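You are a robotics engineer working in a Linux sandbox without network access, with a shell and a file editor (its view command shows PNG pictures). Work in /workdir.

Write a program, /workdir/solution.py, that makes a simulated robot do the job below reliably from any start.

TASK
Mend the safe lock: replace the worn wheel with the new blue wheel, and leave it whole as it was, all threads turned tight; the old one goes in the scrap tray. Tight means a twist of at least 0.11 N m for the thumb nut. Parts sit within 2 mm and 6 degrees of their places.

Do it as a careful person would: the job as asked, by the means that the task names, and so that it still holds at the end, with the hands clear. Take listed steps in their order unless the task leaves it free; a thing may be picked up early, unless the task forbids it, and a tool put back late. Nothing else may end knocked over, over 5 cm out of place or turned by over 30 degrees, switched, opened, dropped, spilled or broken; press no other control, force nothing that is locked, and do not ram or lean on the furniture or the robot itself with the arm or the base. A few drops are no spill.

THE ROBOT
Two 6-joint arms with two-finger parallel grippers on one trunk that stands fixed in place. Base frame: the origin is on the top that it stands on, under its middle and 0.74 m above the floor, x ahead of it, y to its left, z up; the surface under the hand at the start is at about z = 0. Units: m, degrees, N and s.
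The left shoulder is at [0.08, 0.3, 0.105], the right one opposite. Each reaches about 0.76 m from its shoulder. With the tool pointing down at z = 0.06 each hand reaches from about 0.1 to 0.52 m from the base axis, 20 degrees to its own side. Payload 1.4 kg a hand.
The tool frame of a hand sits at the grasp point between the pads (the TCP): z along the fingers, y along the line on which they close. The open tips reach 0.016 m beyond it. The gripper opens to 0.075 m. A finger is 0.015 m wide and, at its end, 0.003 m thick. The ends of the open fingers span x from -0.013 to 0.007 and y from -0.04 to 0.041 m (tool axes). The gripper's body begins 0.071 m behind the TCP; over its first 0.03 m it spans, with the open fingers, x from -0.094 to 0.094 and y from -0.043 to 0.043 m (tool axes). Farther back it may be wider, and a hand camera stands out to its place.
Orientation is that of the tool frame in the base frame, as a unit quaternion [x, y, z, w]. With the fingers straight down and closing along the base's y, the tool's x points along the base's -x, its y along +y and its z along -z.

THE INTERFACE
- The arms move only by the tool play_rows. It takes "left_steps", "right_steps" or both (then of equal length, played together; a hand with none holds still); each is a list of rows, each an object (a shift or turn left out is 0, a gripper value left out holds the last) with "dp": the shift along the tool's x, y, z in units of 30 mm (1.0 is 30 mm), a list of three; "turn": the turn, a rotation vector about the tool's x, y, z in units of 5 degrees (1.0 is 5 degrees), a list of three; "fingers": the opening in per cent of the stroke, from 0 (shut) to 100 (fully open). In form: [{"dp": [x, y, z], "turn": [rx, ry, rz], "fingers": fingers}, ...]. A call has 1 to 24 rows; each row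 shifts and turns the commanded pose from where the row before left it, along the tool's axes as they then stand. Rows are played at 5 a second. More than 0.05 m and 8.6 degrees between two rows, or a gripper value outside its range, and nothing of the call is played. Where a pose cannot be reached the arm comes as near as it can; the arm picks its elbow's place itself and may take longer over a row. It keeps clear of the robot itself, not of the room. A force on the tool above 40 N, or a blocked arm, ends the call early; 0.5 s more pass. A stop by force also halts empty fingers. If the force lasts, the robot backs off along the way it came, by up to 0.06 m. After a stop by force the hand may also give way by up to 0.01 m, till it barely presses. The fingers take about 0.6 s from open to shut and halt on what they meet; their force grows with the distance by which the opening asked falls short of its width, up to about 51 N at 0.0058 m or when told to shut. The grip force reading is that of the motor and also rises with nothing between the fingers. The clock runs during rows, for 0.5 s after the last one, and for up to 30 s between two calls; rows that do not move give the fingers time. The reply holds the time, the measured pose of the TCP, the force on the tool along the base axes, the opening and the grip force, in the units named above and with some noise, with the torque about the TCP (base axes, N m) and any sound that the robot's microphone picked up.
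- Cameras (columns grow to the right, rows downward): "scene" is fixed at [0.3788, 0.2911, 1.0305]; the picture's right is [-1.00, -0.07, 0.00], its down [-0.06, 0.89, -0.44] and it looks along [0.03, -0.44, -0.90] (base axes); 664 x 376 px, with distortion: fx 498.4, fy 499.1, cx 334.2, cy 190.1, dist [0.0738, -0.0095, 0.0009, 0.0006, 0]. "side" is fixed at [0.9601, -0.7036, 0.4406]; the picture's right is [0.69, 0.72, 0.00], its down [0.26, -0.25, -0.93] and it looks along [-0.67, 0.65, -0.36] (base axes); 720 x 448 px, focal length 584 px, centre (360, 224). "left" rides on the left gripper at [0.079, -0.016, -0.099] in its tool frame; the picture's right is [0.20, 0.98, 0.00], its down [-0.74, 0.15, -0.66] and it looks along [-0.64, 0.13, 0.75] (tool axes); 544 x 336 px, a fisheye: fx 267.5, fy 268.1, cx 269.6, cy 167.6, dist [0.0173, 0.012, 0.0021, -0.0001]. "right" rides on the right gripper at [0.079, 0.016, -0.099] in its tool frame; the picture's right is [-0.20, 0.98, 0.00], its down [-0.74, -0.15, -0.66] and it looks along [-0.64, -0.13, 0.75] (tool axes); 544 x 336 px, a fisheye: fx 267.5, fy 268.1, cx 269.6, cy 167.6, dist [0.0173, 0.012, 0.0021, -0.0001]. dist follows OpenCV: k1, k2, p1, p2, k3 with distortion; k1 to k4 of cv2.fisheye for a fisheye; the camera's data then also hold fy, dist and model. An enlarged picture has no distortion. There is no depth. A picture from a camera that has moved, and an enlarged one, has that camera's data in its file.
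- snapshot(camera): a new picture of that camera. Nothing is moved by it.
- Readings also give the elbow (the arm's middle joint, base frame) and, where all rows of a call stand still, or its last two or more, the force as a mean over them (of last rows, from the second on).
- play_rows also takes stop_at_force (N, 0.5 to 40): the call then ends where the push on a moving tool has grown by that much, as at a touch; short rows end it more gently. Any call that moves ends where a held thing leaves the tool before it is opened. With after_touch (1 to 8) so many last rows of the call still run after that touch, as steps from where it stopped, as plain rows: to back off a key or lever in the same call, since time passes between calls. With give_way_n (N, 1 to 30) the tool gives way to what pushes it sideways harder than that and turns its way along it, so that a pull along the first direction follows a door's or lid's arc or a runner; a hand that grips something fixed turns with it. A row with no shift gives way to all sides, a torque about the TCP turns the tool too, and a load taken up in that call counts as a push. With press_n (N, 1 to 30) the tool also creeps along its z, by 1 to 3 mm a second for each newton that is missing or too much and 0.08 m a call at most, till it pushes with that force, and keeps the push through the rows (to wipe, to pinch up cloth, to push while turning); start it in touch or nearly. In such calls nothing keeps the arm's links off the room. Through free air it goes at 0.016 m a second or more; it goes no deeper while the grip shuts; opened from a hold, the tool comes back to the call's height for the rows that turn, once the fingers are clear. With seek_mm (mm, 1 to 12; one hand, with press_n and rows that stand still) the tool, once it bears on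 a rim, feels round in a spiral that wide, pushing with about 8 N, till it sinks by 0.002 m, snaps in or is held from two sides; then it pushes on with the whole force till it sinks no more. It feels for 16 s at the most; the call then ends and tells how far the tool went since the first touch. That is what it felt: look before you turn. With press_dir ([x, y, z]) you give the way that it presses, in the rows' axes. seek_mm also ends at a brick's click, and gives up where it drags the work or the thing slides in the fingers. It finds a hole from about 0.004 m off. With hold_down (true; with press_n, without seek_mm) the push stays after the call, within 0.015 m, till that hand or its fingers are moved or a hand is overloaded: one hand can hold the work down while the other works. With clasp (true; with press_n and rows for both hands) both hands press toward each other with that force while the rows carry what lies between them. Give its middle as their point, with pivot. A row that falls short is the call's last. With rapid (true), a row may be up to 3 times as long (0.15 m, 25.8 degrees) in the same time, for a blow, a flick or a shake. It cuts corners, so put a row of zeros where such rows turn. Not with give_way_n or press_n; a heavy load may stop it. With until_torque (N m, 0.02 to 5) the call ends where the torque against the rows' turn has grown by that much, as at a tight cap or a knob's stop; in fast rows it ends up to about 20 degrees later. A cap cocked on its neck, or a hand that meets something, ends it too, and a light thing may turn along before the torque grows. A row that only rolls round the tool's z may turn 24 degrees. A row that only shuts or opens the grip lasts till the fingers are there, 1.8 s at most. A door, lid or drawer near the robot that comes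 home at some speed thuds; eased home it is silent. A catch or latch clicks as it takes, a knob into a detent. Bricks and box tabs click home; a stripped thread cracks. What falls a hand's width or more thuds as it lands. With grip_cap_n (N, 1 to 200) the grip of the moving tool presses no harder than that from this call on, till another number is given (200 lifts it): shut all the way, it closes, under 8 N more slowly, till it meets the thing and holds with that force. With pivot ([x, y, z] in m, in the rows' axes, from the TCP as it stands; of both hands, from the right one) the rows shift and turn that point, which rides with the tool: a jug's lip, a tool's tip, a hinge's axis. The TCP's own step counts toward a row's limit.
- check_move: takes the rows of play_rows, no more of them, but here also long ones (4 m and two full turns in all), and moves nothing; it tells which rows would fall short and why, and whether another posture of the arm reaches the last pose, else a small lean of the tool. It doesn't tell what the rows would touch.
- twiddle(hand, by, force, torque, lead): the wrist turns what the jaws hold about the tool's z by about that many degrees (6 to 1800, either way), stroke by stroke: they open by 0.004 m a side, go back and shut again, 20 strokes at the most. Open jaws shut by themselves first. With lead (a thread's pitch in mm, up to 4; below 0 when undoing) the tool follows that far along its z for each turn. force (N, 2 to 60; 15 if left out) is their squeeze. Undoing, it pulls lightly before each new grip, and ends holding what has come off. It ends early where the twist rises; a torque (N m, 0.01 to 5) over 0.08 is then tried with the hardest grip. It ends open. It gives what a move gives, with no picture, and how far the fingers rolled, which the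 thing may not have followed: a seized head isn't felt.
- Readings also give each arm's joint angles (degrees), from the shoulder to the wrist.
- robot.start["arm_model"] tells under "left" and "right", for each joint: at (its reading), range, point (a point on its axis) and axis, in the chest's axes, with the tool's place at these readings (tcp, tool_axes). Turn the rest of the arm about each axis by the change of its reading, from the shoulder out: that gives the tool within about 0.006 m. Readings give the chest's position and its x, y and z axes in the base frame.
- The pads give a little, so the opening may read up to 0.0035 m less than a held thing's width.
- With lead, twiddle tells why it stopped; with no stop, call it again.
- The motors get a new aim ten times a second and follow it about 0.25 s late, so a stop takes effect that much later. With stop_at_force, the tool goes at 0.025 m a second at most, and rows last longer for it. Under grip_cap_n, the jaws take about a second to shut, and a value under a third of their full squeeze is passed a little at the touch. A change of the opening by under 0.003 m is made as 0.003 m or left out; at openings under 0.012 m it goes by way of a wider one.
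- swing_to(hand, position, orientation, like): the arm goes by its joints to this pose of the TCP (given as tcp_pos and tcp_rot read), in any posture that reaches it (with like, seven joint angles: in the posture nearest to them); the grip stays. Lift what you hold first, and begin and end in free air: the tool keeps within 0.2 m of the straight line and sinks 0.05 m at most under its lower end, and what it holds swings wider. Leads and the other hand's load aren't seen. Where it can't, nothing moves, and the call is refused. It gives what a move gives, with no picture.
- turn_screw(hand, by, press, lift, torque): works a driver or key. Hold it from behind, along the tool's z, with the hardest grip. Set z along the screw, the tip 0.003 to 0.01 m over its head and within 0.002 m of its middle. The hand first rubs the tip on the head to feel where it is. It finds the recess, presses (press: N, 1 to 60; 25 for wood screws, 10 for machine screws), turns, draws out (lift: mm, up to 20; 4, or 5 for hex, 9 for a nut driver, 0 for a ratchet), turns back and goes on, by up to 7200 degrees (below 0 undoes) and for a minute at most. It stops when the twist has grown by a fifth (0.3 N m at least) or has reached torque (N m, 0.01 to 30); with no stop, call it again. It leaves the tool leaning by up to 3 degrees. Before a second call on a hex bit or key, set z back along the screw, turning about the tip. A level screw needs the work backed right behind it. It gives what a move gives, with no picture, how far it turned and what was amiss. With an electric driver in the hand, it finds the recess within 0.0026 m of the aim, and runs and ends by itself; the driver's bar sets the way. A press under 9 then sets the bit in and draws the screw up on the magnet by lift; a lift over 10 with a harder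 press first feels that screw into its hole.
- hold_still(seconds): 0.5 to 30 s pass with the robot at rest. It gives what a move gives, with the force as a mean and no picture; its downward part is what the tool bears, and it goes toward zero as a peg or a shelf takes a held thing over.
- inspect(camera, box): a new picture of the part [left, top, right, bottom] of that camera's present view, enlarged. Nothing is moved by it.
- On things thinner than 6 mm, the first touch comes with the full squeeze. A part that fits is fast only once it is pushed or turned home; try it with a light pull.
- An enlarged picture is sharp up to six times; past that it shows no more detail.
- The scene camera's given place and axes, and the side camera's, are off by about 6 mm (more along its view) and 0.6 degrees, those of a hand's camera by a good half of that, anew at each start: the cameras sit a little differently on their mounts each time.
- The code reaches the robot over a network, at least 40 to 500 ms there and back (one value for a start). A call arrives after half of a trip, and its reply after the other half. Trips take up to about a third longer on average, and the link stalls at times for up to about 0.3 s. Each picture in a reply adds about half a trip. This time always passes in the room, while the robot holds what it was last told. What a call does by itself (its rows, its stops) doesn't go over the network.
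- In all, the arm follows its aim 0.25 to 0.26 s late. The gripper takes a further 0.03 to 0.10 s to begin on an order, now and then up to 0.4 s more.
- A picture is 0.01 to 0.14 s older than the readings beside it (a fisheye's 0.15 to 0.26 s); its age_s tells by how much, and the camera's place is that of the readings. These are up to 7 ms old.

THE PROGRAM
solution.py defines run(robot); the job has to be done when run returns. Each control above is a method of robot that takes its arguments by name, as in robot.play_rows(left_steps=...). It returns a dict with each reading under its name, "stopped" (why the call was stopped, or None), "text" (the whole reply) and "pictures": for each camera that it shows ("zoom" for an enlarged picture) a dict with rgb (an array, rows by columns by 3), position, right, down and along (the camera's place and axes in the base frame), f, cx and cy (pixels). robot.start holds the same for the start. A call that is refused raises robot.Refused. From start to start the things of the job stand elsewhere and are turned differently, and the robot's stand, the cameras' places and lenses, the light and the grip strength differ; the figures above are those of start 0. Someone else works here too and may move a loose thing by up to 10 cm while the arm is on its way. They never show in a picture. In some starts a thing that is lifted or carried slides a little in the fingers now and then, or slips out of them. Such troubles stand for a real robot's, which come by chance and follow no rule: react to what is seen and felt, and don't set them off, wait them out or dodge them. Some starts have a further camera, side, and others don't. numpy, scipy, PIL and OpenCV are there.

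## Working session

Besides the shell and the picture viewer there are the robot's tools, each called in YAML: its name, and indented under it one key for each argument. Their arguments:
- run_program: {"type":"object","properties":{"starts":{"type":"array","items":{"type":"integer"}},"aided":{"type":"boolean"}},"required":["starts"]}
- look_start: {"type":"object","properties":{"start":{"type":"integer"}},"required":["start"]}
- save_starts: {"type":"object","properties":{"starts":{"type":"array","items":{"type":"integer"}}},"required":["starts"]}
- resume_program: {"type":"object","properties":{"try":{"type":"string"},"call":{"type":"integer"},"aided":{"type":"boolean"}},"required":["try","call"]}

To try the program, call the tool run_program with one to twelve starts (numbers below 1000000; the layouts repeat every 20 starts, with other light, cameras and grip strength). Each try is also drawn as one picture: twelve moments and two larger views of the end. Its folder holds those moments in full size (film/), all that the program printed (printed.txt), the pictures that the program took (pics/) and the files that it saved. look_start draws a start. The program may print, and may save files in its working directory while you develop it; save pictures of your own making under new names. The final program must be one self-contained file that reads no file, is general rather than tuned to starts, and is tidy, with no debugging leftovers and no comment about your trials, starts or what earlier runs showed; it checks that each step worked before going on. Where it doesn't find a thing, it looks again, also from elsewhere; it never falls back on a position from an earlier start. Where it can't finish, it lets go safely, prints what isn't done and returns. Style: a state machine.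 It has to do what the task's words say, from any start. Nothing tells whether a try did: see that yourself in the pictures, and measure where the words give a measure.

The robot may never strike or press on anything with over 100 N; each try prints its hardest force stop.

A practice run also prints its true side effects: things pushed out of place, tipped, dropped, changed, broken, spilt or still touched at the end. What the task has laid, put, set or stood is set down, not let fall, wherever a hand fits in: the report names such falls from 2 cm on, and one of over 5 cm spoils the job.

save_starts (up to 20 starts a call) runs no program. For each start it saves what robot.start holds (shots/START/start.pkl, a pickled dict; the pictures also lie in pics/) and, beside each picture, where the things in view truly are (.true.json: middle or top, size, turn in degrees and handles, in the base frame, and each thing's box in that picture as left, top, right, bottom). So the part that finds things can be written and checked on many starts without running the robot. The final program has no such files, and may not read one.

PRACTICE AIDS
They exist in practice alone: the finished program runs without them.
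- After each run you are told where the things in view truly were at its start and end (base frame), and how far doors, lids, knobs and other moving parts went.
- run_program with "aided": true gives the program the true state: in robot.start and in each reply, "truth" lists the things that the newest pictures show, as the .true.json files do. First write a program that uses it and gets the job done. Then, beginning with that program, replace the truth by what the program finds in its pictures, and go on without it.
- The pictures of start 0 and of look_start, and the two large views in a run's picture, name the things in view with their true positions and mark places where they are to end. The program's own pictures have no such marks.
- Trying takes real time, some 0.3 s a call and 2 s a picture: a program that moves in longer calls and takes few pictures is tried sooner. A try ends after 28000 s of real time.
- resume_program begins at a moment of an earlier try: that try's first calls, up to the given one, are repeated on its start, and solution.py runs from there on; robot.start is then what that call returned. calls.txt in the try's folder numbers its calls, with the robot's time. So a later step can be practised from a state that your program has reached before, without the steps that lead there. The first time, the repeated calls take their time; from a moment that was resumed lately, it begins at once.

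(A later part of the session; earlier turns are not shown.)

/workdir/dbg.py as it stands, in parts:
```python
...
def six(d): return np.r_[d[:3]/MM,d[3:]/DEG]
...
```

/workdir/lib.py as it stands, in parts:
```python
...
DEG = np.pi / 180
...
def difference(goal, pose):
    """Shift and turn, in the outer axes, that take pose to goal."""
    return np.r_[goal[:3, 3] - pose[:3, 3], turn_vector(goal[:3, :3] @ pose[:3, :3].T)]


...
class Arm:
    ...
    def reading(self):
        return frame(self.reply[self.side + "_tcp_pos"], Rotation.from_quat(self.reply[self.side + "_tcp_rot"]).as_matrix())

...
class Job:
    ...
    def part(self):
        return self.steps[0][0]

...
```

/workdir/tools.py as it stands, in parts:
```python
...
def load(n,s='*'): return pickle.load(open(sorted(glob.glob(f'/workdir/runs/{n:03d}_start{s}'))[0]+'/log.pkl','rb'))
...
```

```bash
cd /workdir; cat dbg.py; cat lg.sh; grep -n "does not go on" runs/048_start206/log.txt | head; ls runs/048_start206 | head
```

```text
"""dev wrapper: runs lib.run with logging; pickles the job at each state for resuming."""
import sys,os,pickle,copyreg,time,traceback,functools
os.environ['OMP_NUM_THREADS']=os.environ['OPENBLAS_NUM_THREADS']='1'
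sys.path.insert(0,'/workdir')
import numpy as np, cv2
cv2.setNumThreads(1)
import lib
from lib import *
import tools
np.set_printoptions(suppress=True,linewidth=200,precision=1)
THINGS=[*NUTS,HOOD,CAM,SPACER,RED_WHEEL,WORN_WHEEL,NEW_WHEEL,BASE,CLOSED_LOCK,TRAY,STAND,*FALLEN_NUTS]
def thing(i): return THINGS[i]
for c in (Thing,Part,FallenNut): copyreg.pickle(c,lambda t:(thing,(THINGS.index(t),)))
def six(d): return np.r_[d[:3]/MM,d[3:]/DEG]
class Proxy:
    def __init__(s,r,n=0): s.r,s.n,s.t,s.truth,s.pic,s.start,s.Refused=r,n,0,[],0,r.start,r.Refused
    def __reduce__(s): return (int,())
    def __getattr__(s,k):
        f=getattr(s.r,k)
        def call(**kw):
            s.n+=1; out=f(**kw); s.t=out.get('t',s.t); s.truth=out.get('truth',s.truth); s.pic+=bool(out.get('pictures'))
            extra={k:v for k,v in out.items() if not k.startswith(('right_','left_','chest','stop','right joints allow','left joints allow')) and k not in('pictures','text','t','truth') and v and 'would fall' not in k}
            if extra: print('   !',s.n,extra)
            return out
        return call
NOTE=[""]; R=None; FITS=[]; VIEWS=[]
def tru(part=None):
    key={'outer thumb nut':'nut','bolt-side thumb nut':'nut','drive cam':'cam'}.get(part.name,'nut' if 'nut' in part.name else part.name) if part else ''
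    return ' '.join(f"<{t['name'][:6]} {np.array(t['centre'])*1000} y{t.get('yaw')} t{t.get('tilt')}>" for t in R.truth if 'centre' in t and key in t['name'] and not any(w in t['name'] for w in('box','leaflet')))
def wrap(cls,name,after):
    f=getattr(cls,name)
    @functools.wraps(f)
    def g(self,*a,**k):
        n0=len(FITS); before=after(self,None,None,a,True); out='raised'
        try: out=f(self,*a,**k); return out
        finally: after(self,out,before,a,False,FITS[n0:])
    setattr(cls,name,g)
def best(fits): 
    m=best_of(fits) if fits else None; note,NOTE[0]=NOTE[0],''
    return f'{m.share:.2f}/{m.count}'+(f'x{len(fits)}' if len(fits)>2 else '')+' '+note if m else '-'
def install():
    fit0=lib.fit
    def fit(shape,guess,view,*a):
        m=fit0(shape,guess,view,*a); FITS.append(m); VIEWS[:]=max(VIEWS*(bool(VIEWS) and VIEWS[0][0] is view)+[(view,shape,m.pose,m.count*m.share)],key=lambda x:x[3]),; return m
    view0=Bench.view; os.makedirs('vw',exist_ok=True)
    def view(b,eye,points,subjects=()):
        v=view0(b,eye,points,subjects); a=b.arm
        pickle.dump(dict(jpg=cv2.imencode('.jpg',v.image.astype(np.uint8),[1,96])[1],f=v.f,centre=v.centre,pose=v.pose,hand=eye is a,subjects=list(subjects),places=b.places,seated=b.seated,held=b.held,in_hand=b.in_hand,mount=a and a.mount,opening=a and a.opening(),state=STATE[0],truth=R.truth),open(f'vw/{R.n}.pkl','wb'))
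        return v
    Bench.view=view
    lib.fit=fit
    notch0=lib.notch_turn
    def notch(*a):
        out=notch0(*a); NOTE[0]=f'n{out/DEG:.1f}'; return out
    lib.notch_turn=notch
    def shot(tag):
        if VIEWS:
            v,s,p,_=VIEWS[0]; cv2.imwrite(f'bad_{R.n}_{tag}.jpg',tools.draw(v,(s,p))[...,::-1])
    def lock(b,out,before,a,pre,fits=()):
        if pre: return
        ok=not isinstance(out,str)
        print(f'    lock {best(fits)}',six(difference(out[1],out[0])) if ok else out,*(('held-seat',six(difference(out[1]@b.in_hand,b.seat(b.held)))) if ok and b.held else ()),f'#{R.n}')
        out='' if ok else out
        if out=='raised' or max(m.share for m in fits)<.72: shot('lock')
    def held(b,out,before,a,pre,fits=()):
        if pre: return b.in_hand
        print(f'    held {best(fits)}',six(difference(b.in_hand,before)),f'#{R.n}')
        if out=='raised' or max(m.share for m in fits)<.7: shot('held')
    def rec(b,out,before,a,pre,fits=()):
        if pre: return
        th=a[0]; p=b.places.get(th)
        print(f'    see {th.name[:9] if th not in FALLEN_NUTS else 'nut '+th.name[-4:]} {type(a[2]).__name__[:3]} {out} {best(fits)}',*((p[:3,3]/MM,f'y{yaw_of(p)/DEG:.1f} t{tilt_of(p)/DEG:.0f}','d',six(difference(p,a[1]))[:3]) if out is True else (a[1][:3,3]/MM,)),tru(th),f'#{R.n}')
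        if out is not True or max(m.share for m in fits)<.7: shot('see')
    def lower(h,out,before,a,pre,fits=()):
        if pre: return
        b=h.bench; print('    lower',*(('drift',six(h.drift)[[0,1,5]]) if a[1]==7*MM else ()),np.array(a)/MM,'short',out if out=='raised' else round(out/MM,1),'at',b.held_pose()[:3,3]/MM,'F',h.arm.reply[h.arm.side+'_force'])
    def grip(a,out,before,args,pre,fits=()):
        if not pre and args[0]==0 and STATE[0] not in('loosen','run_down'): print('    grip',round(a.opening()/MM,1),'tips',carry(a.pose(),(0,0,TIP))/MM,'h',round(heading(a.pose())/DEG),'tilt',round(tilt_of(a.pose())/DEG),'F',a.reply[a.side+'_force'])
    def free(h,out,before,a,pre,fits=()):
        if pre: return print(f'{h.arm.twist():.2f}',end=' ')
        if out: print('free')
    def unpinch(h,out,before,a,pre,fits=()):
        if pre and STATE[0]=='run_down': print(f'{h.arm.twist():.2f}',end=' ')
        if not pre and STATE[0]=='tighten' and R.truth:
            R.snapshot(camera=h.arm.side); print('YAW',[x['yaw'] for x in R.truth if x['name']=='thumb nut' and x['centre'][2]>.05])
    def friction(a,out,before,args,pre,fits=()):
        if not pre: print('    drag',(a.drag/DEG*10).round(),'droop',(a.droop/DEG*10).round(),'offs',a.offsets[:6]/DEG,a.offsets[6:]/MM)
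    def mount(a,out,before,args,pre,fits=()):
        if not pre: print('    mount',best(fits),(out[0]-a.read_mount)[:3,3]/MM)
    for c,n,f in((Bench,'sight_tool',lock),(Bench,'see_held',held),(Bench,'recognise',rec),(Hand,'lower',lower),(Arm,'grip',grip),(Hand,'comes_free',free),(Hand,'unpinch_nut',unpinch),(Arm,'find_friction',friction),(Arm,'find_mount',mount)): wrap(c,n,f)
    settle0=Arm.settle; miss0=Arm.joint_miss; LAGS=[]
    def joint_miss(a):
        m=miss0(a); LAGS.append((m,difference(a.pose(),a.goal))); return m
    def settle(a,*args,**k):
        LAGS.clear(); ok=settle0(a,*args,**k)
        if not ok:
            print('    UNSETTLED',R.n,'q',a.posture/DEG,'droop',a.droop/DEG)
            for m,d in LAGS: print('       lag',m/DEG,'miss',d[:3]/MM)
        return ok
    Arm.settle,Arm.joint_miss=settle,joint_miss
    leaf0=Bench.find_leaflet
    def leaf(b,eye):
        n0=len(FITS); ok=leaf0(b,eye); d=inverse(b.places[BASE])@b.leaflet; print('    leaflet',ok,best(FITS[n0:]),d[:2,3]/MM,round(yaw_of(d)/DEG,1)); return ok
    Bench.find_leaflet=leaf
    hits0=View.hits
    def hits(v,*a):
        h=hits0(v,*a); print('    hits',h.sum(),len(h)); return h
    View.hits=hits
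    twist0=Arm.twist
    def twist(a):
        v=twist0(a)
        if STATE[0]=='tighten': print(v,end=',')
        return v
    Arm.twist=twist
STATE=['']
def main(robot,saved=None,stop=None,prepare=None,most=10):
    global R
    install(); R=Proxy(robot); screen=sys.stdout; sys.stdout=open('log.txt','w',buffering=1)
    if saved:
        job,name,R.n=pickle.load(open(saved,'rb')); job.bench.scene.robot=R; reply=R.hold_still(seconds=0.5)
        for a in job.arms: a.robot,a.reply=R,reply
        state=getattr(job,name); job.hand.__dict__.setdefault('drift',np.zeros(6)); job.__dict__.setdefault('astray',False); job.__dict__.setdefault('lost_at',{}); job.hand.__dict__.setdefault('missed_grips',0)
        for a in job.arms: a.limits[ELBOW,0]=LEAST_BEND
        if hasattr(job,'turned'): job.undone=job.turned; job.idle_twists=job.idle_twist; job.__dict__.setdefault('thread',max(job.turned.values()))
    else: job=Job(R); state=job.find_lock
    if prepare: state=prepare(job,R) or state
    os.makedirs('st',exist_ok=True); troubles=Counter()
    while state:
        STATE[0]=name=state.__name__
        if name not in('next_move','step_done'):
            print(f'\n[{name} {job.steps[0][0].name if job.steps else ""}] t={R.t:.0f} call={R.n} cpu={time.process_time():.0f}'.lstrip('\n' if name not in('tighten','check_nut') else ''),flush=True)
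            for a in job.arms: a.lens=dict(a.lens,rgb=np.zeros(a.lens['rgb'].shape[:2],bool)); a.reply={k:v for k,v in a.reply.items() if k!='pictures'}
            job.bench.scene.lens=dict(job.bench.scene.lens,rgb=np.zeros(job.bench.scene.lens['rgb'].shape[:2],bool))
            pickle.dump((job,name,R.n),open(f'st/{R.n}.pkl','wb'))
            if stop and stop(job,name): break
        try: state=state()
        except (Trouble,robot.Refused) as t:
            print(f'TROUBLE: {t} (call {R.n})'); troubles.update(job.steps[:1] or [None])
            state=job.recover if max(troubles.values())<=most else None
        except Exception: traceback.print_exc(file=sys.stdout); break
    np.set_printoptions(precision=1); print('END t',R.t,'calls',R.n); R.snapshot(camera='scene'); print(tru())
    sys.stdout=screen; L=open('log.txt').read().split('\n')
    print(*[l[:130] for l in L if l.startswith(('TROUBLE','END','Trace'))][-7:],sep='\n')
    return job
#!/bin/bash
# lg.sh RUNDIRPATTERN 'from-regex' [n] : compact log
grep -v '^$' runs/$1*/log.txt | sed 's/ <.*> #/ #/; s/  */ /g; s/\[ /[/g; s/ \]/]/g' | awk "/$2/{p=1} p" | cut -c1-${4:-150} | head -${3:-60}
212:TROUBLE: the spacer does not go on (call 652)
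bad_1084_lock.jpg
bad_1111_lock.jpg
bad_1126_lock.jpg
bad_685_held.jpg
bad_788_see.jpg
calls.txt
film
film.png
log.txt
pics
```

```bash
cd /workdir; sed -n 120,235p runs/048_start206/log.txt | sed 's/ <.*> #/ #/; s/  */ /g; s/\[ /[/g; s/ \]/]/g' | cut -c1-170; grep -c UNSETTLED runs/048*/log.txt
```

```text
 held 0.77/53x11 [0. -0. 0.1 -0.1 0.3 0.] #493
 lower drift [0. 0. 0.] [4.7 7.] short -0.4 at [306.4 5.1 47.6] F [0.5, 2.0, 8.8]
 lock 0.84/370 [-0.1 -0.2 0.7 0.1 0. -0.] held-seat [0.1 -4.2 19.3 -0.2 0.2 0.] #507
 held 0.74/51x11 [0. -0. -0. -0. -0.1 0.] #509
 lower drift [1.5 -1.1 -0.] [3.7 7.] short -0.1 at [304.6 4.9 47.9] F [1.7, 2.2, 10.4]
 lock 0.85/374 [0.6 -0.5 0.8 0. 0. -0.] held-seat [-1.5 -5. 19.4 -0.6 0.4 -0.] #518
 held 0.77/53x11 [0. 0. -0. -0. 0. -0.] #520
 lower drift [1.5 -2.2 -0.1] [5.1 7.] short 0.0 at [304.7 5. 48.] F [0.5, 2.4, 9.0]
 lock 0.84/376 [0.2 -0.2 0.6 0. 0. -0.] held-seat [-1.9 -4.5 19.4 -0.7 0.4 0.] #529
 held 0.81/56x11 [-0. 0. 0. -0. -0.1 0.] #531
 UNSETTLED 538 q [54.1 30.8 77.3 69.9 86.8 -65.7] droop [-0. 1.3 -2. 1.8 0.2 0.8]
 lag [-0.1 -0.1 -0.9 -0.1 0. 0.] miss [-3. -3.1 -4.1]
 lag [-0. 0.2 -1.3 0.3 0.3 0.1] miss [-3.2 -3.2 -4.6]
 lag [0.2 -0. -1.3 0. 0.1 0.2] miss [-2.6 -5.3 -5.4]
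 lag [-0.1 0.5 -1.5 0.1 -0.1 -0.2] miss [-3.7 -5. -2.6]
 lag [-0. -0.4 -0.8 -0.2 -0.1 0.] miss [-2.3 -3.8 -5.7]
 lag [0. -0.1 -1. 0.1 0.2 -0.1] miss [-3. -3.2 -5.1]
 lower drift [1.6 -2.3 -0.] [0.9 7.] short -0.2 at [304. 6.7 47.8] F [0.3, 3.1, 8.9]
 lock 0.84/380 [0.2 -0.1 0.7 0. -0. -0.] held-seat [-2.5 -2.6 19.3 -0.5 0.5 0.1] #540
 held 0.83/57 [-0. -0. -0. -0. -0.1 0.] #542
 UNSETTLED 549 q [54.2 30.5 77.8 69.8 86.9 -65.4] droop [-0.1 1.9 -2. 2. -0. 0.9]
 lag [-0.2 -0.2 -0.8 -0.2 -0. 0.1] miss [-3.4 -3.1 -4.5]
 lag [-0.1 0.4 -2. 0.7 -0.2 -0.1] miss [-3.2 -5. -5.7]
 lag [0.2 0.4 -2. 0.3 0.1 0.2] miss [-3.7 -6.7 -5.7]
 lag [-0. 0.4 -2. 0.4 -0.1 -0.] miss [-3.9 -5.9 -5.7]
 lag [-0. 0.1 -1.5 -0. -0.2 -0.1] miss [-3.8 -5.9 -5.1]
 lag [0. 0.4 -2. 0.2 -0. 0.2] miss [-4.4 -6.7 -5.7]
 lower drift [1.7 -2.3 0.1] [0.2 7.] short -0.4 at [301.3 3. 47.6] F [0.2, 1.1, 11.6]
 lock 0.85/367 [0.4 -0.3 0.9 0. 0. -0.] held-seat [-5.1 -6.5 19.5 -1.1 0.7 0.] #551
 held 0.80/55x11 [0. 0. -0.1 0. -0.1 -0.] #553
 UNSETTLED 560 q [54. 30.7 77.6 69.9 87.1 -65.7] droop [0.1 1.6 -2. 1.8 -0.1 0.9]
 lag [0.2 0.3 -1.8 0. 0.1 0.1] miss [-3.6 -7. -5.7]
 lag [0.2 -0.1 -1.2 -0.3 -0.2 0.1] miss [-2.7 -6.6 -5.6]
 lag [0.2 -0.2 -1.1 -0.1 0.1 -0.] miss [-2.6 -5. -5.6]
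 lag [0. -0.2 -1.1 0. -0.3 -0.3] miss [-2.5 -4.8 -5.8]
 lag [-0. -0.3 -0.9 -0. -0. -0.1] miss [-2.8 -3.5 -5.7]
 lag [-0.1 -0.1 -1.2 -0. 0.1 0.2] miss [-3.8 -4.2 -5.7]
 lower drift [1.9 -2.1 0.] [0.3 7.] short -0.7 at [303.8 4.9 47.3] F [0.4, 3.5, 11.3]
 lock 0.85/378 [0. -0.1 0.8 -0. -0. -0.] held-seat [-2.6 -4.8 19.3 -0.8 0.6 0.2] #562
 held 1.00/69 [-0. -0. -0.1 0.2 -0.7 -0.] #564
 UNSETTLED 571 q [54.6 31.4 76.7 70.6 87.7 -65.1] droop [0.2 1.6 -2. 1.9 0. 1.]
 lag [-0.2 0. -1.4 0.5 0. -0.1] miss [-3.4 -2.9 -5.6]
 lag [-0.1 0.2 -1.7 0.2 -0. -0.] miss [-4.3 -4.9 -5.6]
 lag [-0.1 0.6 -2.3 0.6 -0. -0.1] miss [-5.1 -5.8 -5.6]
 lag [0. -0.3 -0.9 -0.7 0. -0.2] miss [-4.3 -6.1 -5.6]
 lag [0.1 -0.5 -0.7 -0.1 -0.1 0.2] miss [-1.1 -3.7 -5.8]
 lag [0.4 0. -1.4 0.6 0.4 0.5] miss [-0.6 -4. -5.9]
 lower drift [2. -2.1 -0.] [0.1 7.] short -0.5 at [304.7 7.2 47.5] F [0.5, 2.2, 9.6]
 lock 0.84/376 [0.8 -0.5 0.8 0. -0. -0.1] held-seat [-1.2 -2.6 19.2 -0.4 0.5 0.1] #573
 held 0.99/68 [-0.1 -0. 0. 0.1 -0.3 0.] #575
 UNSETTLED 582 q [54.5 31. 77.2 70.6 87.9 -65.2] droop [0.1 1.7 -2. 1.9 -0. 1.]
 lag [-0.2 0.1 -1.5 0.2 -0.2 -0.2] miss [-3.9 -4.4 -5.5]
 lag [-0.1 -0. -1.4 0. -0.1 0.] miss [-3.9 -4.6 -5.5]
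 lag [0.1 -0.2 -1.2 -0.2 0.1 -0.1] miss [-3.4 -5.2 -5.7]
 lag [0. 0.1 -1.6 0.4 -0.1 0.] miss [-3. -4.9 -5.7]
 lag [-0. 0.2 -1.6 -0.1 0. 0.] miss [-4.4 -5.8 -5.3]
 lag [0.1 -0.1 -1.3 -0.1 0. 0.2] miss [-3.2 -5.4 -5.7]
 lower drift [1.8 -2. -0.] [0.2 7.] short -0.3 at [302.8 2.3 47.7] F [1.0, 3.3, 11.0]
 lock 0.85/357 [0.2 -0.2 0.8 0. -0. -0.1] held-seat [-3.6 -6.9 19.4 -1. 0.7 0.] #584
 held 0.97/67 [-0. 0. -0. 0. -0.3 -0.] #586
 UNSETTLED 593 q [54.5 31.8 76. 71.1 88.1 -65.3] droop [0.1 1.4 -2. 2. 0.1 0.8]
 lag [-0.1 -0.1 -1.3 0.3 0. -0.5] miss [-3.8 -3.4 -5.7]
 lag [0.1 0.1 -1.5 0.2 0.3 0.1] miss [-3.4 -4.7 -5.8]
 lag [-0. -0.4 -0.9 -0.2 0. -0.1] miss [-3. -4.1 -5.7]
 lag [-0. -0.2 -1.1 0.3 -0.2 -0.1] miss [-2.1 -3.5 -5.9]
 lag [-0.1 -0.1 -1.1 0.2 0. -0.2] miss [-3.5 -3. -5.4]
 lag [0.2 0. -1.4 0.3 0. 0.2] miss [-2.1 -4.8 -5.6]
 lower drift [2. -2.1 -0.1] [0.4 7.] short -0.3 at [305.8 5.4 47.7] F [2.1, 1.9, 10.0]
 lock 0.85/371 [-0.1 0. 0.4 -0. -0.1 -0.] held-seat [-0.8 -4. 19.2 -0.5 0.2 0.] #595
 held 0.97/67 [-0.1 -0. 0. 0. -0.4 0.] #597
 lower drift [1.9 -1.9 -0.1] [4.3 7.] short -0.3 at [303.9 7.8 47.7] F [1.9, 3.1, 9.4]
 lock 0.84/382 [0.1 -0.1 0.5 -0.1 0. -0.] held-seat [-2. -2. 19. -0.2 -0. 0.3] #606
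 held 0.84/58 [0.2 0.1 -0.3 0.1 0.2 -0.] #608
 UNSETTLED 615 q [54.5 31.5 76.6 71.1 88.2 -65.3] droop [0.3 1.2 -2. 1.9 0.1 1.2]
 lag [-0.2 0.2 -0.9 0.4 -0.2 -0.1] miss [-2. -1.7 -2.6]
 lag [-0.1 -0. -0.8 -0.1 0.1 -0.] miss [-3.1 -2.4 -3.3]
 lag [-0.1 0.3 -1.4 0.5 -0.1 -0.1] miss [-2.9 -2.9 -3.8]
 lag [0.2 0.2 -1.3 0.2 -0.1 0.3] miss [-1.4 -4.9 -3.7]
 lag [0.2 -0. -0.7 -0.3 0.1 0.2] miss [-1.7 -4. -3.]
 lag [0.2 -0.2 -0.9 0.1 0.1 0.2] miss [-1.3 -3.7 -4.9]
 lower drift [1.8 -1.9 -0.] [1.1 7.] short 0.1 at [306.1 4.3 48.1] F [1.2, 3.1, 9.1]
 lock 0.85/368 [0.1 -0.2 0.7 0. -0. -0.] held-seat [-0.4 -5. 19.4 -0.2 0.1 -0.1] #617
 held 0.86/59 [0. 0. -0. 0. -0. -0.] #619
 lower drift [1.9 -1.7 -0.1] [3.8 7.] short 0.0 at [304.7 7.7 48.] F [1.2, 2.9, 9.6]
 lock 0.85/383 [-0.1 0. 0.5 -0.1 0. -0.] held-seat [-1.9 -1.5 19.4 -0.4 0.1 0.3] #628
 held 0.81/56 [-0. -0. 0. -0. -0. -0.] #630
 lower drift [1.9 -2.1 -0.] [2.2 7.] short 0.1 at [303.3 6.1 48.1] F [0.7, 3.7, 9.3]
 lock 0.84/381 [-0. 0.3 0.5 -0. -0. -0.] held-seat [-3.5 -3.1 19.5 -0.6 0. 0.] #639
 held 0.84/58 [-0. -0. 0.1 -0.1 -0.1 -0.] #641
 lower drift [2.1 -1.6 -0.1] [3.2 7.] short 0.0 at [307.2 7.2 48.1] F [0.9, 2.7, 7.3]
 lock 0.84/377 [0.3 -0.5 0.5 -0. -0. -0.1] held-seat [0.9 -2.4 19.3 -0.1 -0.1 0.1] #650
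 held 0.99/68 [-0.1 -0. 0.1 -0. -0.5 0.] #652
TROUBLE: the spacer does not go on (call 652)
[recover spacer] t=971 call=652 cpu=37
[lay_aside spacer] t=974 call=654 cpu=37
 held 0.77/53x11 [0.2 0. -0.2 0.1 0.3 0.] #659
 UNSETTLED 660 q [45.1 6.4 121. 51.4 88.7 -74.6] droop [0.4 0.3 -1.3 1.2 -0.1 0.8]
 lag [-0.4 -1.1 1.7 -1.4 -0.1 -1.2] miss [0.4 2.8 2.2]
 lower [12.2 6.] short 0.3 at [269.4 -126.5 0.3] F [-0.4, 0.2, 5.0]
 see spacer Arm True 1.00/98 [270.8 -127.9 0.3] y-0.3 t0 d [1.2 -1.1 -3.9] #665
TROUBLE: the spacer has to be taken anew (call 665)
[recover spacer] t=986 call=665 cpu=38
[approach spacer] t=990 call=668 cpu=38
 see spacer Arm True 0.93/91 [269.5 -128.2 -1.5] y-0.3 t0 d [-1.4 -0.3 -1.8] #672
[pick spacer] t=997 call=672 cpu=38
 see spacer Arm True 0.99/97 [268.9 -126.6 -1.7] y-0.3 t0 d [-0.6 1.6 -0.2] #676
 grip 24.9 tips [269.3 -126.1 -0.3] h 0 tilt 0 F [-1.3, 0.1, -0.4]
 held 0.62/45x11 [-4.7 -1. 4.5 -0.1 5.1 -0.] #685
[insert spacer] t=1016 call=685 cpu=38
 lock 0.86/364 [2.2 -1.3 1.2 -0.6 -0.5 -0.1] held-seat [3.5 -1.6 29.8 -0.2 -0.5 -0.3] #690
 held 0.76/54x11 [5.2 0.9 -5.2 -0. -4.4 -0.] #691
 lower drift [0. 0. 0.] [6.4 7.] short -6.1 at [308.8 6.9 41.9] F [0.2, 0.9, 0.0]
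 lower [13. 4.] short -0.1 at [308.1 7. 28.8] F [1.4, 1.5, 5.4]
[check_seat spacer] t=1044 call=704 cpu=39
 lock 0.83/427 [0.1 0.3 -0.1 -0. -0. 0.] #706
 see spacer Arm True 0.98/58 [308.7 6.8 28.8] y0.6 t0 d [0.3 -0.5 -0.1] #707
runs/048_start203/log.txt:1
runs/048_start205/log.txt:0
runs/048_start206/log.txt:9
runs/048_start208/log.txt:0
runs/048_start214/log.txt:1
runs/048_start215/log.txt:0
runs/048_start220/log.txt:0
runs/048_start236/log.txt:1
```

```bash
cd /workdir; sed -n 88,121p runs/048_start206/log.txt | sed 's/ <.*> #/ #/; s/  */ /g; s/\[ /[/g; s/ \]/]/g' | cut -c1-170; grep -n "drag" runs/048_start206/log.txt; sed -n 470,500p runs/048_start206/calls.txt | cut -c1-160; python3 - <<'E'
import dbg,pickle,glob,numpy as np
from lib import *
for f in sorted(glob.glob('runs/048_start206/st/*.pkl'),key=lambda s:int(s.split('/')[-1][:-4])):
    job,name,n=pickle.load(open(f,'rb'))
    if job.arm and 250<n<760:
        a=job.arm; print(n,name,job.part.name[:8],'droop',a.droop/DEG,'aim-read',dbg.six(difference(a.aim,a.reading())),a.aim_known)
E
```

```text
 see worn whee Arm True 0.85/111 n0.5 [308.6 7.6 21.2] y1.1 t0 d [0.2 0.3 -0.4] #406
 grip 45.0 tips [307.1 7.8 23.2] h 1 tilt 0 F [-0.5, -1.4, -0.1]
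 held 0.75/115x11 n0.0 [0.8 -0.1 -0.3 0. -0. 0.] #413
[scrap worn wheel] t=624 call=413 cpu=25
 see scrap tra Arm True 0.87/130x6 [614.9 -25.4 1.1] y0.2 t0 d [4.3 -5.6 1.1] #417
 lower [8. 3.] short -6.6 at [595. -30.1 17.4] F [4.7, 2.4, 1.6]
 lower [8. 3.] short 6.9 at [594.6 -30.5 16.4] F [1.7, 1.3, 2.5]
 see worn whee Arm True 0.94/164 n-0.5 [596.5 -29.3 5.4] y26.1 t0 d [3.6 -1.2 1.1] #425
worn wheel: put in the scrap tray
[approach blue wheel] t=641 call=425 cpu=26
 see blue whee Arm True 0.97/168 n0.0 [88.1 -41.3 13.2] y0.6 t0 d [0.7 3.8 1.2] #430
[pick blue wheel] t=649 call=430 cpu=27
 see blue whee Arm True 0.97/169 n0.0 [88.9 -41. 13.] y0.6 t0 d [0.8 0.4 -0.2] #436
 grip 45.0 tips [88.7 -41.5 14.5] h 1 tilt 0 F [0.3, 0.3, 0.6]
 held 0.85/132 n0.0 [0.6 -0.1 -0.4 -0.1 0. 0.] #445
[insert blue wheel] t=672 call=445 cpu=29
 lock 0.89/302 [-0.3 0.4 -0.2 -0.1 -0.1 0.1] held-seat [0.1 2.1 34.3 0.2 -0.2 0.] #450
 held 0.83/128 n0.0 [0. -0. 0.1 -0.2 0.1 0.] #451
 lower drift [0. 0. 0.] [4. 7.] short -7.0 at [308.8 6.4 41.] F [0.3, 0.9, 0.0]
 lower [19.4 4.] short -0.8 at [308.3 7.4 20.8] F [1.0, 1.0, 5.1]
[check_seat blue wheel] t=705 call=466 cpu=30
 lock 0.86/434 [-0.1 0.1 0.5 0.1 0.1 0.] #468
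 see blue whee Arm True 0.80/105 n0.0 [308.4 6.9 21.3] y0.7 t0 d [-0. -0.3 -0.3] #469
blue wheel: fitted
[approach spacer] t=707 call=469 cpu=31
 see spacer Arm True 0.93/91 [273.4 -128.3 -0.5] y0.6 t0 d [0.8 -0.2 -0.5] #473
[pick spacer] t=713 call=473 cpu=31
 see spacer Arm True 1.00/98 [275.7 -128.2 0.2] y0.6 t0 d [2.3 0.1 0.7] #479
 grip 24.9 tips [276.2 -128.4 1.6] h 121 tilt 0 F [-1.5, -1.0, 0.6]
 held 0.84/58 [-2.6 -0. -0.9 0. 0.7 0.] #486
[insert spacer] t=734 call=486 cpu=32
 lock 0.83/401 [-2.7 1.1 -1.4 0.6 0.6 0.] held-seat [-3.2 -1.4 24.9 0.2 0.9 -0.2] #492
 held 0.77/53x11 [0. -0. 0.1 -0.1 0.3 0.] #493
 lower drift [0. 0. 0.] [4.7 7.] short -0.4 at [306.4 5.1 47.6] F [0.5, 2.0, 8.8]
18:    drag [2. 8. 6. 6. 5. 4.] droop [-1. -1. -4.  2. -1. -1.] offs [ 0.4  0.   0.1  1.5  3.4 -0.4] [-8.5 12.8  0.6]
470 710.1 s play_rows
471 711.9 s play_rows
472 712.8 s play_rows
473 712.9 s inspect
474 714.1 s play_rows
475 718.3 s play_rows
476 720.4 s play_rows
477 722.2 s play_rows
478 724.1 s play_rows
479 724.2 s inspect
480 726.3 s play_rows
481 728.1 s play_rows
482 729.5 s play_rows
483 730.4 s play_rows
484 731.4 s play_rows
485 734.3 s play_rows
486 734.4 s inspect
487 735.4 s play_rows
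488 737.2 s play_rows
489 738.4 s play_rows
490 740.3 s play_rows
491 742.1 s play_rows
492 742.2 s inspect
493 742.5 s inspect
494 744.9 s play_rows
495 746.7 s play_rows
496 748.6 s play_rows
497 750.4 s play_rows
498 752.3 s play_rows
499 753.1 s play_rows
500 755.0 s play_rows
278 lay_aside bolt-sid droop [ 0.2  0.1 -0.9  0.7  0.1  0.7] aim-read [-0.8  2.6  6.9  0.2 -0.5 -0.2] True
289 pick hood droop [ 0.3  0.  -0.8  0.6  0.1  0.8] aim-read [ 1.7  4.6  8.   0.4 -0.5 -0.7] True
303 lay_aside hood droop [ 0.2  0.4 -1.3  0.9  0.   0.7] aim-read [ 1.2  3.   5.9  0.   0.2 -0.8] True
315 pick drive ca droop [ 0.3 -0.4 -0.7  0.8 -0.1  0.9] aim-read [-1.8  3.  12.1  0.6 -0.7 -0.6] True
331 lay_aside drive ca droop [ 0.3  0.5 -1.6  1.   0.   0.9] aim-read [ 1.2  3.8  8.3  0.2 -0.1 -0.7] True
342 pick red whee droop [ 0.3  0.5 -1.7  1.   0.   1. ] aim-read [ 1.4  7.9 10.8  0.6 -0.3 -0.7] True
357 lay_aside red whee droop [ 0.3  0.7 -1.9  1.3  0.1  0.9] aim-read [-0.6  3.6 10.8  0.   0.  -0.6] True
369 pick spacer droop [ 0.8  0.4 -1.6  1.1  0.   1.5] aim-read [-0.2  7.3  9.3  0.4 -0.3 -0.7] True
388 lay_aside spacer droop [ 0.2  0.8 -2.   1.4 -0.   0.9] aim-read [-0.   2.7  8.2 -0.   0.2 -0.9] True
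400 pick worn whe droop [ 0.4  0.2 -1.3  1.1  0.   1.1] aim-read [ 0.4  4.5 11.4  0.2 -0.5 -0.6] True
413 scrap worn whe droop [ 0.3  0.5 -1.6  1.3  0.1  1. ] aim-read [-0.1  3.   4.   0.1  0.2 -1. ] True
425 approach blue whe droop [ 0.3  0.5 -1.6  1.3  0.1  1. ] aim-read [-0.   0.4 11.1  0.7 -0.9 -1. ] True
430 pick blue whe droop [ 0.3  0.5 -1.6  1.3  0.1  1. ] aim-read [-4.5  1.4  4.5 -0.5  0.8 -1.2] True
445 insert blue whe droop [ 0.2  0.7 -1.9  1.2 -0.1  1. ] aim-read [ 0.3  7.2 10.3  0.6 -0.  -0.9] True
466 check_seat blue whe droop [-0.1  0.4 -2.   1.8 -0.1  0.6] aim-read [ 3.1  2.7 12.4  0.9 -0.7 -0.8] True
469 approach spacer droop [-0.1  0.4 -2.   1.8 -0.1  0.6] aim-read [ 2.1  1.8 -3.7 -0.3  1.  -0.6] True
473 pick spacer droop [-0.1  0.4 -2.   1.8 -0.1  0.6] aim-read [-1.3  2.1  5.9  0.4 -0.4 -0.4] True
486 insert spacer droop [ 0.4  0.2 -1.5  1.4  0.1  1.1] aim-read [ 0.6  2.8 10.8  0.4 -0.4 -1. ] True
652 recover spacer droop [ 0.5  0.8 -2.   1.8 -0.   1.3] aim-read [-3.2  7.3 14.9  0.9 -0.  -1.2] True
654 lay_aside spacer droop [ 0.5  0.8 -2.   1.8 -0.   1.3] aim-read [-0.3  0.   0.2  0.2  0.1 -0.1] True
665 recover spacer droop [ 0.4  0.3 -1.3  1.2 -0.1  0.8] aim-read [-0.1  1.6  5.8  0.7 -0.5 -0.2] True
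668 approach spacer droop [ 0.4  0.3 -1.3  1.2 -0.1  0.8] aim-read [-0.5 -0.3  0.4 -0.1  0.1  0. ] True
672 pick spacer droop [ 0.4  0.3 -1.3  1.2 -0.1  0.8] aim-read [ 1.4 -1.8  1.1  0.1 -0.8 -0.8] True
685 insert spacer droop [-0.1 -0.3 -0.2  0.1 -0.2 -0.1] aim-read [-0.7  1.2  7.4  0.5 -0.6  0.2] True
704 check_seat spacer droop [ 0.1 -0.  -0.5  0.4 -0.  -0.1] aim-read [-0.1  1.2  8.2  0.8 -0.7  0.2] True
707 approach red whee droop [ 0.1 -0.  -0.5  0.4 -0.  -0.1] aim-read [-0.6  0.1 -5.9 -0.1  0.7  0.3] True
711 pick red whee droop [ 0.1 -0.  -0.5  0.4 -0.  -0.1] aim-read [-1.6  1.5  2.   0.8 -0.2 -0.1] True
723 insert red whee droop [-0.  -0.3 -0.4  0.4 -0.1 -0.2] aim-read [ 0.5  2.4  8.7  0.7 -0.5 -0.2] True
742 check_seat red whee droop [ 0.1 -0.4 -0.4  0.4 -0.2 -0.1] aim-read [-1.3  1.2 10.3  0.8 -0.6  0.2] True
745 approach drive ca droop [ 0.1 -0.4 -0.4  0.4 -0.2 -0.1] aim-read [-2.8 -0.  -4.2 -0.1  0.9  0.4] True
749 pick drive ca droop [ 0.1 -0.4 -0.4  0.4 -0.2 -0.1] aim-read [-2.8  5.   5.2  1.  -0.2 -0.3] True
```

```bash
cd /workdir; python3 - <<'E'
import dbg,pickle,glob,numpy as np
from lib import *
for r in sorted(glob.glob('runs/048_start*')):
    print(r)
    out=[]
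    for f in sorted(glob.glob(r+'/st/*.pkl'),key=lambda s:int(s.split('/')[-1][:-4])):
        job,name,n=pickle.load(open(f,'rb'))
        if job.arm and job.steps and name in('lay_aside','check_seat','scrap','check_nut','recover','find_spares'):
            a=job.arm; out.append(f"{name[:3]}{n}:{a.droop[1]/DEG:.1f},{a.droop[2]/DEG:.1f},{a.droop[5]/DEG:.1f}")
    print('  ',' '.join(out))
E
```

```text
runs/048_start203
   fin30:-0.2,0.2,-0.1 lay147:0.3,-0.8,-0.4 lay277:0.3,-0.0,-0.6 lay302:0.2,0.1,-0.6 lay329:0.5,-0.3,-0.6 lay353:0.5,-0.3,-0.6 rec356:0.5,-0.3,-0.6 rec362:0.5,-0.3,-0.6 lay383:-0.1,-0.1,-0.0 lay406:0.0,-0.1,-0.1 scr431:-0.2,0.1,0.1 che472:-0.1,0.2,-0.1 che508:-0.2,0.6,-0.2 che543:-0.2,0.4,-0.3 che589:-0.1,0.1,-0.2 che632:-0.4,-0.3,-0.5 che783:0.5,-0.4,0.1 che925:0.3,0.1,0.4 che953:0.1,0.2,0.6 che978:0.1,0.0,0.5
runs/048_start205
   fin30:-0.3,-0.1,0.0 lay146:0.3,-0.6,-0.2 lay272:0.5,-1.0,-0.4 lay297:0.4,-1.0,-0.4 lay321:0.5,-0.9,-0.5 rec324:0.5,-0.9,-0.5 rec330:0.5,-0.9,-0.5 lay348:-0.1,-0.3,-0.0 lay371:-0.1,-0.3,-0.1 lay395:-0.0,-0.5,0.1 scr418:-0.0,-0.6,0.1 che471:0.3,-1.1,0.0 che503:0.4,-0.8,0.2 che536:0.2,-0.8,0.0 che571:0.3,-0.9,0.0 che605:-0.4,-0.6,0.2 rec623:-0.5,0.0,0.2 rec629:-0.5,0.0,0.2 lay648:-0.2,-0.1,0.0 rec659:-0.2,0.1,0.0 rec694:-0.3,-0.0,-0.2 rec726:-0.1,-0.1,-0.2 che863:-0.1,0.1,0.5 che1010:0.1,-0.6,0.6 che1036:-0.1,-0.5,0.7 che1061:-0.1,-0.3,0.7
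runs/048_start206
   lay142:0.1,-0.4,0.1 lay278:0.1,-0.9,0.7 lay303:0.4,-1.3,0.7 lay331:0.5,-1.6,0.9 lay357:0.7,-1.9,0.9 lay388:0.8,-2.0,0.9 scr413:0.5,-1.6,1.0 che466:0.4,-2.0,0.6 rec652:0.8,-2.0,1.3 lay654:0.8,-2.0,1.3 rec665:0.3,-1.3,0.8 che704:-0.0,-0.5,-0.1 che742:-0.4,-0.4,-0.1 che781:-0.4,-0.1,0.1 rec791:-0.4,-0.1,0.1 che844:-0.5,-0.4,-0.3 che996:0.2,-0.5,-0.0 che1188:0.2,-0.8,-0.4 che1216:-0.0,-0.5,-0.6 che1241:-0.0,-0.7,-0.5
runs/048_start208
   fin30:-0.1,0.1,-0.2 lay144:-0.1,0.1,0.0 lay268:-0.3,0.5,-0.5 lay292:-0.3,0.8,-0.7 lay318:-0.4,0.5,-0.6 lay344:-0.3,0.8,-0.7 lay367:-0.4,0.8,-0.7 scr392:-0.2,0.5,-0.7 che442:-0.5,0.9,-0.7 che474:-0.3,1.1,-0.8 che522:-0.5,0.9,-0.9 che559:-0.4,1.0,-0.9 che601:-0.2,0.2,-1.0 rec617:0.1,0.4,-1.4 rec625:0.1,0.4,-1.4 che764:-0.4,0.9,0.3 rec885:-0.7,1.1,0.4 che911:-0.3,0.3,0.1 che936:-0.1,-0.1,0.1 che962:-0.1,0.1,0.0
runs/048_start214
   fin33:-0.3,0.1,-0.0 lay164:-0.6,0.1,-0.5 lay288:-0.5,0.4,-0.8 lay311:-0.5,0.3,-0.6 lay339:-0.6,0.2,-0.7 lay363:-0.6,0.2,-0.7 lay389:-0.8,0.2,-0.6 scr413:-0.9,0.5,-0.8 che459:-0.9,0.5,-0.5 che493:-0.8,0.4,-0.6 che525:-0.8,0.1,-0.6 che559:-0.7,0.2,-0.7 che596:-1.1,0.0,-0.6 che729:-0.6,-0.2,-0.8 che870:-0.9,0.6,-0.4 che895:-0.7,0.3,-0.4 che921:-0.8,0.3,-0.1
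runs/048_start215
   lay149:-0.0,-0.3,0.1 lay273:-0.5,0.3,-0.2 lay297:-0.3,0.2,-0.2 lay323:-0.3,0.3,-0.3 lay347:-0.4,0.5,-0.3 lay371:-0.3,0.5,-0.4 scr394:-0.1,0.4,-0.4 che439:-0.4,0.4,-0.2 che474:-0.3,0.5,-0.0 che512:-0.6,0.7,-0.1 che547:-0.5,0.8,-0.2 che588:-0.9,0.7,-0.1 rec710:-0.6,0.5,-0.3 che737:-0.1,-0.0,-0.1 rec868:-0.1,0.1,0.2 che894:-0.1,-0.2,0.0 che919:-0.1,-0.5,0.1 che945:0.2,-0.2,-0.1
runs/048_start220
   lay140:-0.2,-0.3,0.2 lay261:0.1,-0.2,0.3 rec284:0.2,-0.3,0.3 rec290:0.2,-0.3,0.3 lay305:0.1,-0.2,0.1 lay330:-0.1,-0.2,0.1 lay353:-0.1,-0.4,0.1 lay377:-0.1,-0.4,0.1 scr400:-0.0,-0.5,0.1 che445:0.1,-1.0,-0.0 che476:0.4,-1.0,-0.0 che509:0.2,-1.0,0.1 che546:0.2,-0.9,0.2 rec560:-0.0,-0.4,0.3 che593:-0.2,-0.9,0.0 che727:0.1,-0.8,-0.7 che879:0.9,-1.4,-0.8 che905:0.4,-0.6,-1.0 che931:0.7,-1.0,-0.9
runs/048_start236
   lay142:-0.1,-0.2,0.1 lay267:-0.2,-0.1,0.7 lay293:-0.5,0.7,0.4 lay320:-0.7,0.5,0.7 rec344:-0.4,0.5,0.7 rec353:-0.4,0.5,0.7 lay375:0.1,-0.2,-0.0 lay399:-0.0,-0.4,-0.1 scr423:-0.0,-0.5,-0.1 che473:0.1,-1.0,-0.1 che507:0.2,-0.7,-0.2 che539:0.1,-1.1,-0.0 che570:0.3,-1.4,0.1 che603:0.4,-1.9,0.0 che744:1.2,-2.0,0.5 che886:1.2,-1.5,0.7 che912:1.1,-1.6,0.7 che937:1.2,-1.8,0.9
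```

```bash
cd /workdir; cat > solution.py <<'E'
import numpy as np
def run(robot):
    def show(tag,r): print(tag,r['left_tcp_pos'],r['left_tcp_rot'],round(r['t'],1))
    show('start',robot.start)
    for d in (0.004,-0.004,0.0149,-0.0149):
        for k in range(10 if abs(d)<.01 else 4):
            r=robot.play_rows(left_steps=[{'dp':[d,0,0]}]*24)
        show(f'dp {d}',r)
    for d in (0.0049,-0.0049):
        for k in range(10):
            r=robot.play_rows(left_steps=[{'turn':[0,0,d]}]*24)
        show(f'turn {d}',r)
    print(r['text'][:600])
E
```

```text
(no output)
```

run_program:
  starts: [1]
  aided: true

```text
start 1: the program ran to its end; ended at 260 s after 48 calls; force stops 0; side effects: none; picture: runs/049_start1/film.png
truly, at the start (base frame, m): blue wheel middle [0.25, 0.3, 0.016], turned -90.0 degrees; lock hood middle [0.3, 0.08, 0.03], turned -90.0 degrees; thumb nut middle [0.3, 0.122, 0.058], turned -90.0 degrees; thumb nut middle [0.3, 0.038, 0.058], turned -90.0 degrees; scrap top [0.27, -0.22, 0.004], turned -90.0 degrees; scrap tray middle [0.27, -0.22, 0.015], turned -90.0 degrees; leaflet middle [0.554, -0.043, 0.133], turned -80.0 degrees; relocker box middle [0.66, -0.42, 0.035], turned -90.0 degrees; dial ring box middle [0.66, 0.56, 0.055], turned -89.0 degrees
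truly, at the end (base frame, m): blue wheel middle [0.25, 0.3, 0.016], turned -90.0 degrees; lock hood middle [0.3, 0.08, 0.03], turned -90.0 degrees; thumb nut middle [0.3, 0.122, 0.058], turned -90.0 degrees; thumb nut middle [0.3, 0.038, 0.058], turned -90.0 degrees; scrap top [0.27, -0.22, 0.004], turned -90.0 degrees; scrap tray middle [0.27, -0.22, 0.015], turned -90.0 degrees; leaflet middle [0.554, -0.043, 0.133], turned -80.0 degrees; relocker box middle [0.66, -0.42, 0.035], turned -90.0 degrees; dial ring box middle [0.66, 0.56, 0.055], turned -89.0 degrees
start [0.3915, 0.2939, 0.1175] [0.0, 1.0, -0.006, -0.017] 0.0
dp 0.004 [0.3673, 0.294, 0.1161] [0.0, 1.0, -0.006, -0.026] 54.2
dp -0.004 [0.3915, 0.2939, 0.1188] [0.001, 1.0, -0.006, -0.012] 108.3
dp 0.0149 [0.3528, 0.2938, 0.1166] [0.001, 1.0, -0.006, -0.026] 129.9
dp -0.0149 [0.3902, 0.2945, 0.1178] [0.0, 1.0, -0.006, -0.013] 151.5
turn 0.0049 [0.3921, 0.2947, 0.1186] [0.036, 0.999, -0.006, -0.012] 205.6
turn -0.0049 [0.392, 0.2934, 0.1185] [0.005, 1.0, -0.005, -0.013] 259.7
t: 259.7
left_tcp_pos: [0.392, 0.2934, 0.1185]
left_tcp_rot: [0.005, 1.0, -0.005, -0.013]
left_force: [-0.4, 0.4, 0.6]
left_moment: [-0.01, -0.01, 0.01]
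left_gripper_width: 0.0751
left_grip_force: 0.1
left_joint angles: [0.8, 24.8, 0.0, 76.1, 80.7, 89.4, 0.2]
left_elbow: [0.1909, 0.2979, 0.345]
right_tcp_pos: [0.3974, -0.2947, 0.121]
right_tcp_rot: [0.003, 1.0, 0.005, -0.013]
right_force: [0.0, 0.3, 0.3]
right_moment: [-0.03, 0.01, -0.01]
right_gripper_width: 0.0751
right_grip_force: 0.0
right_joint angles: [0.5, 26.1, 0.0, 73.5, 81.8, 89.4, 0.8]
right_elbow: [0.1961, -0.2991, 0.3421]
left joi
```

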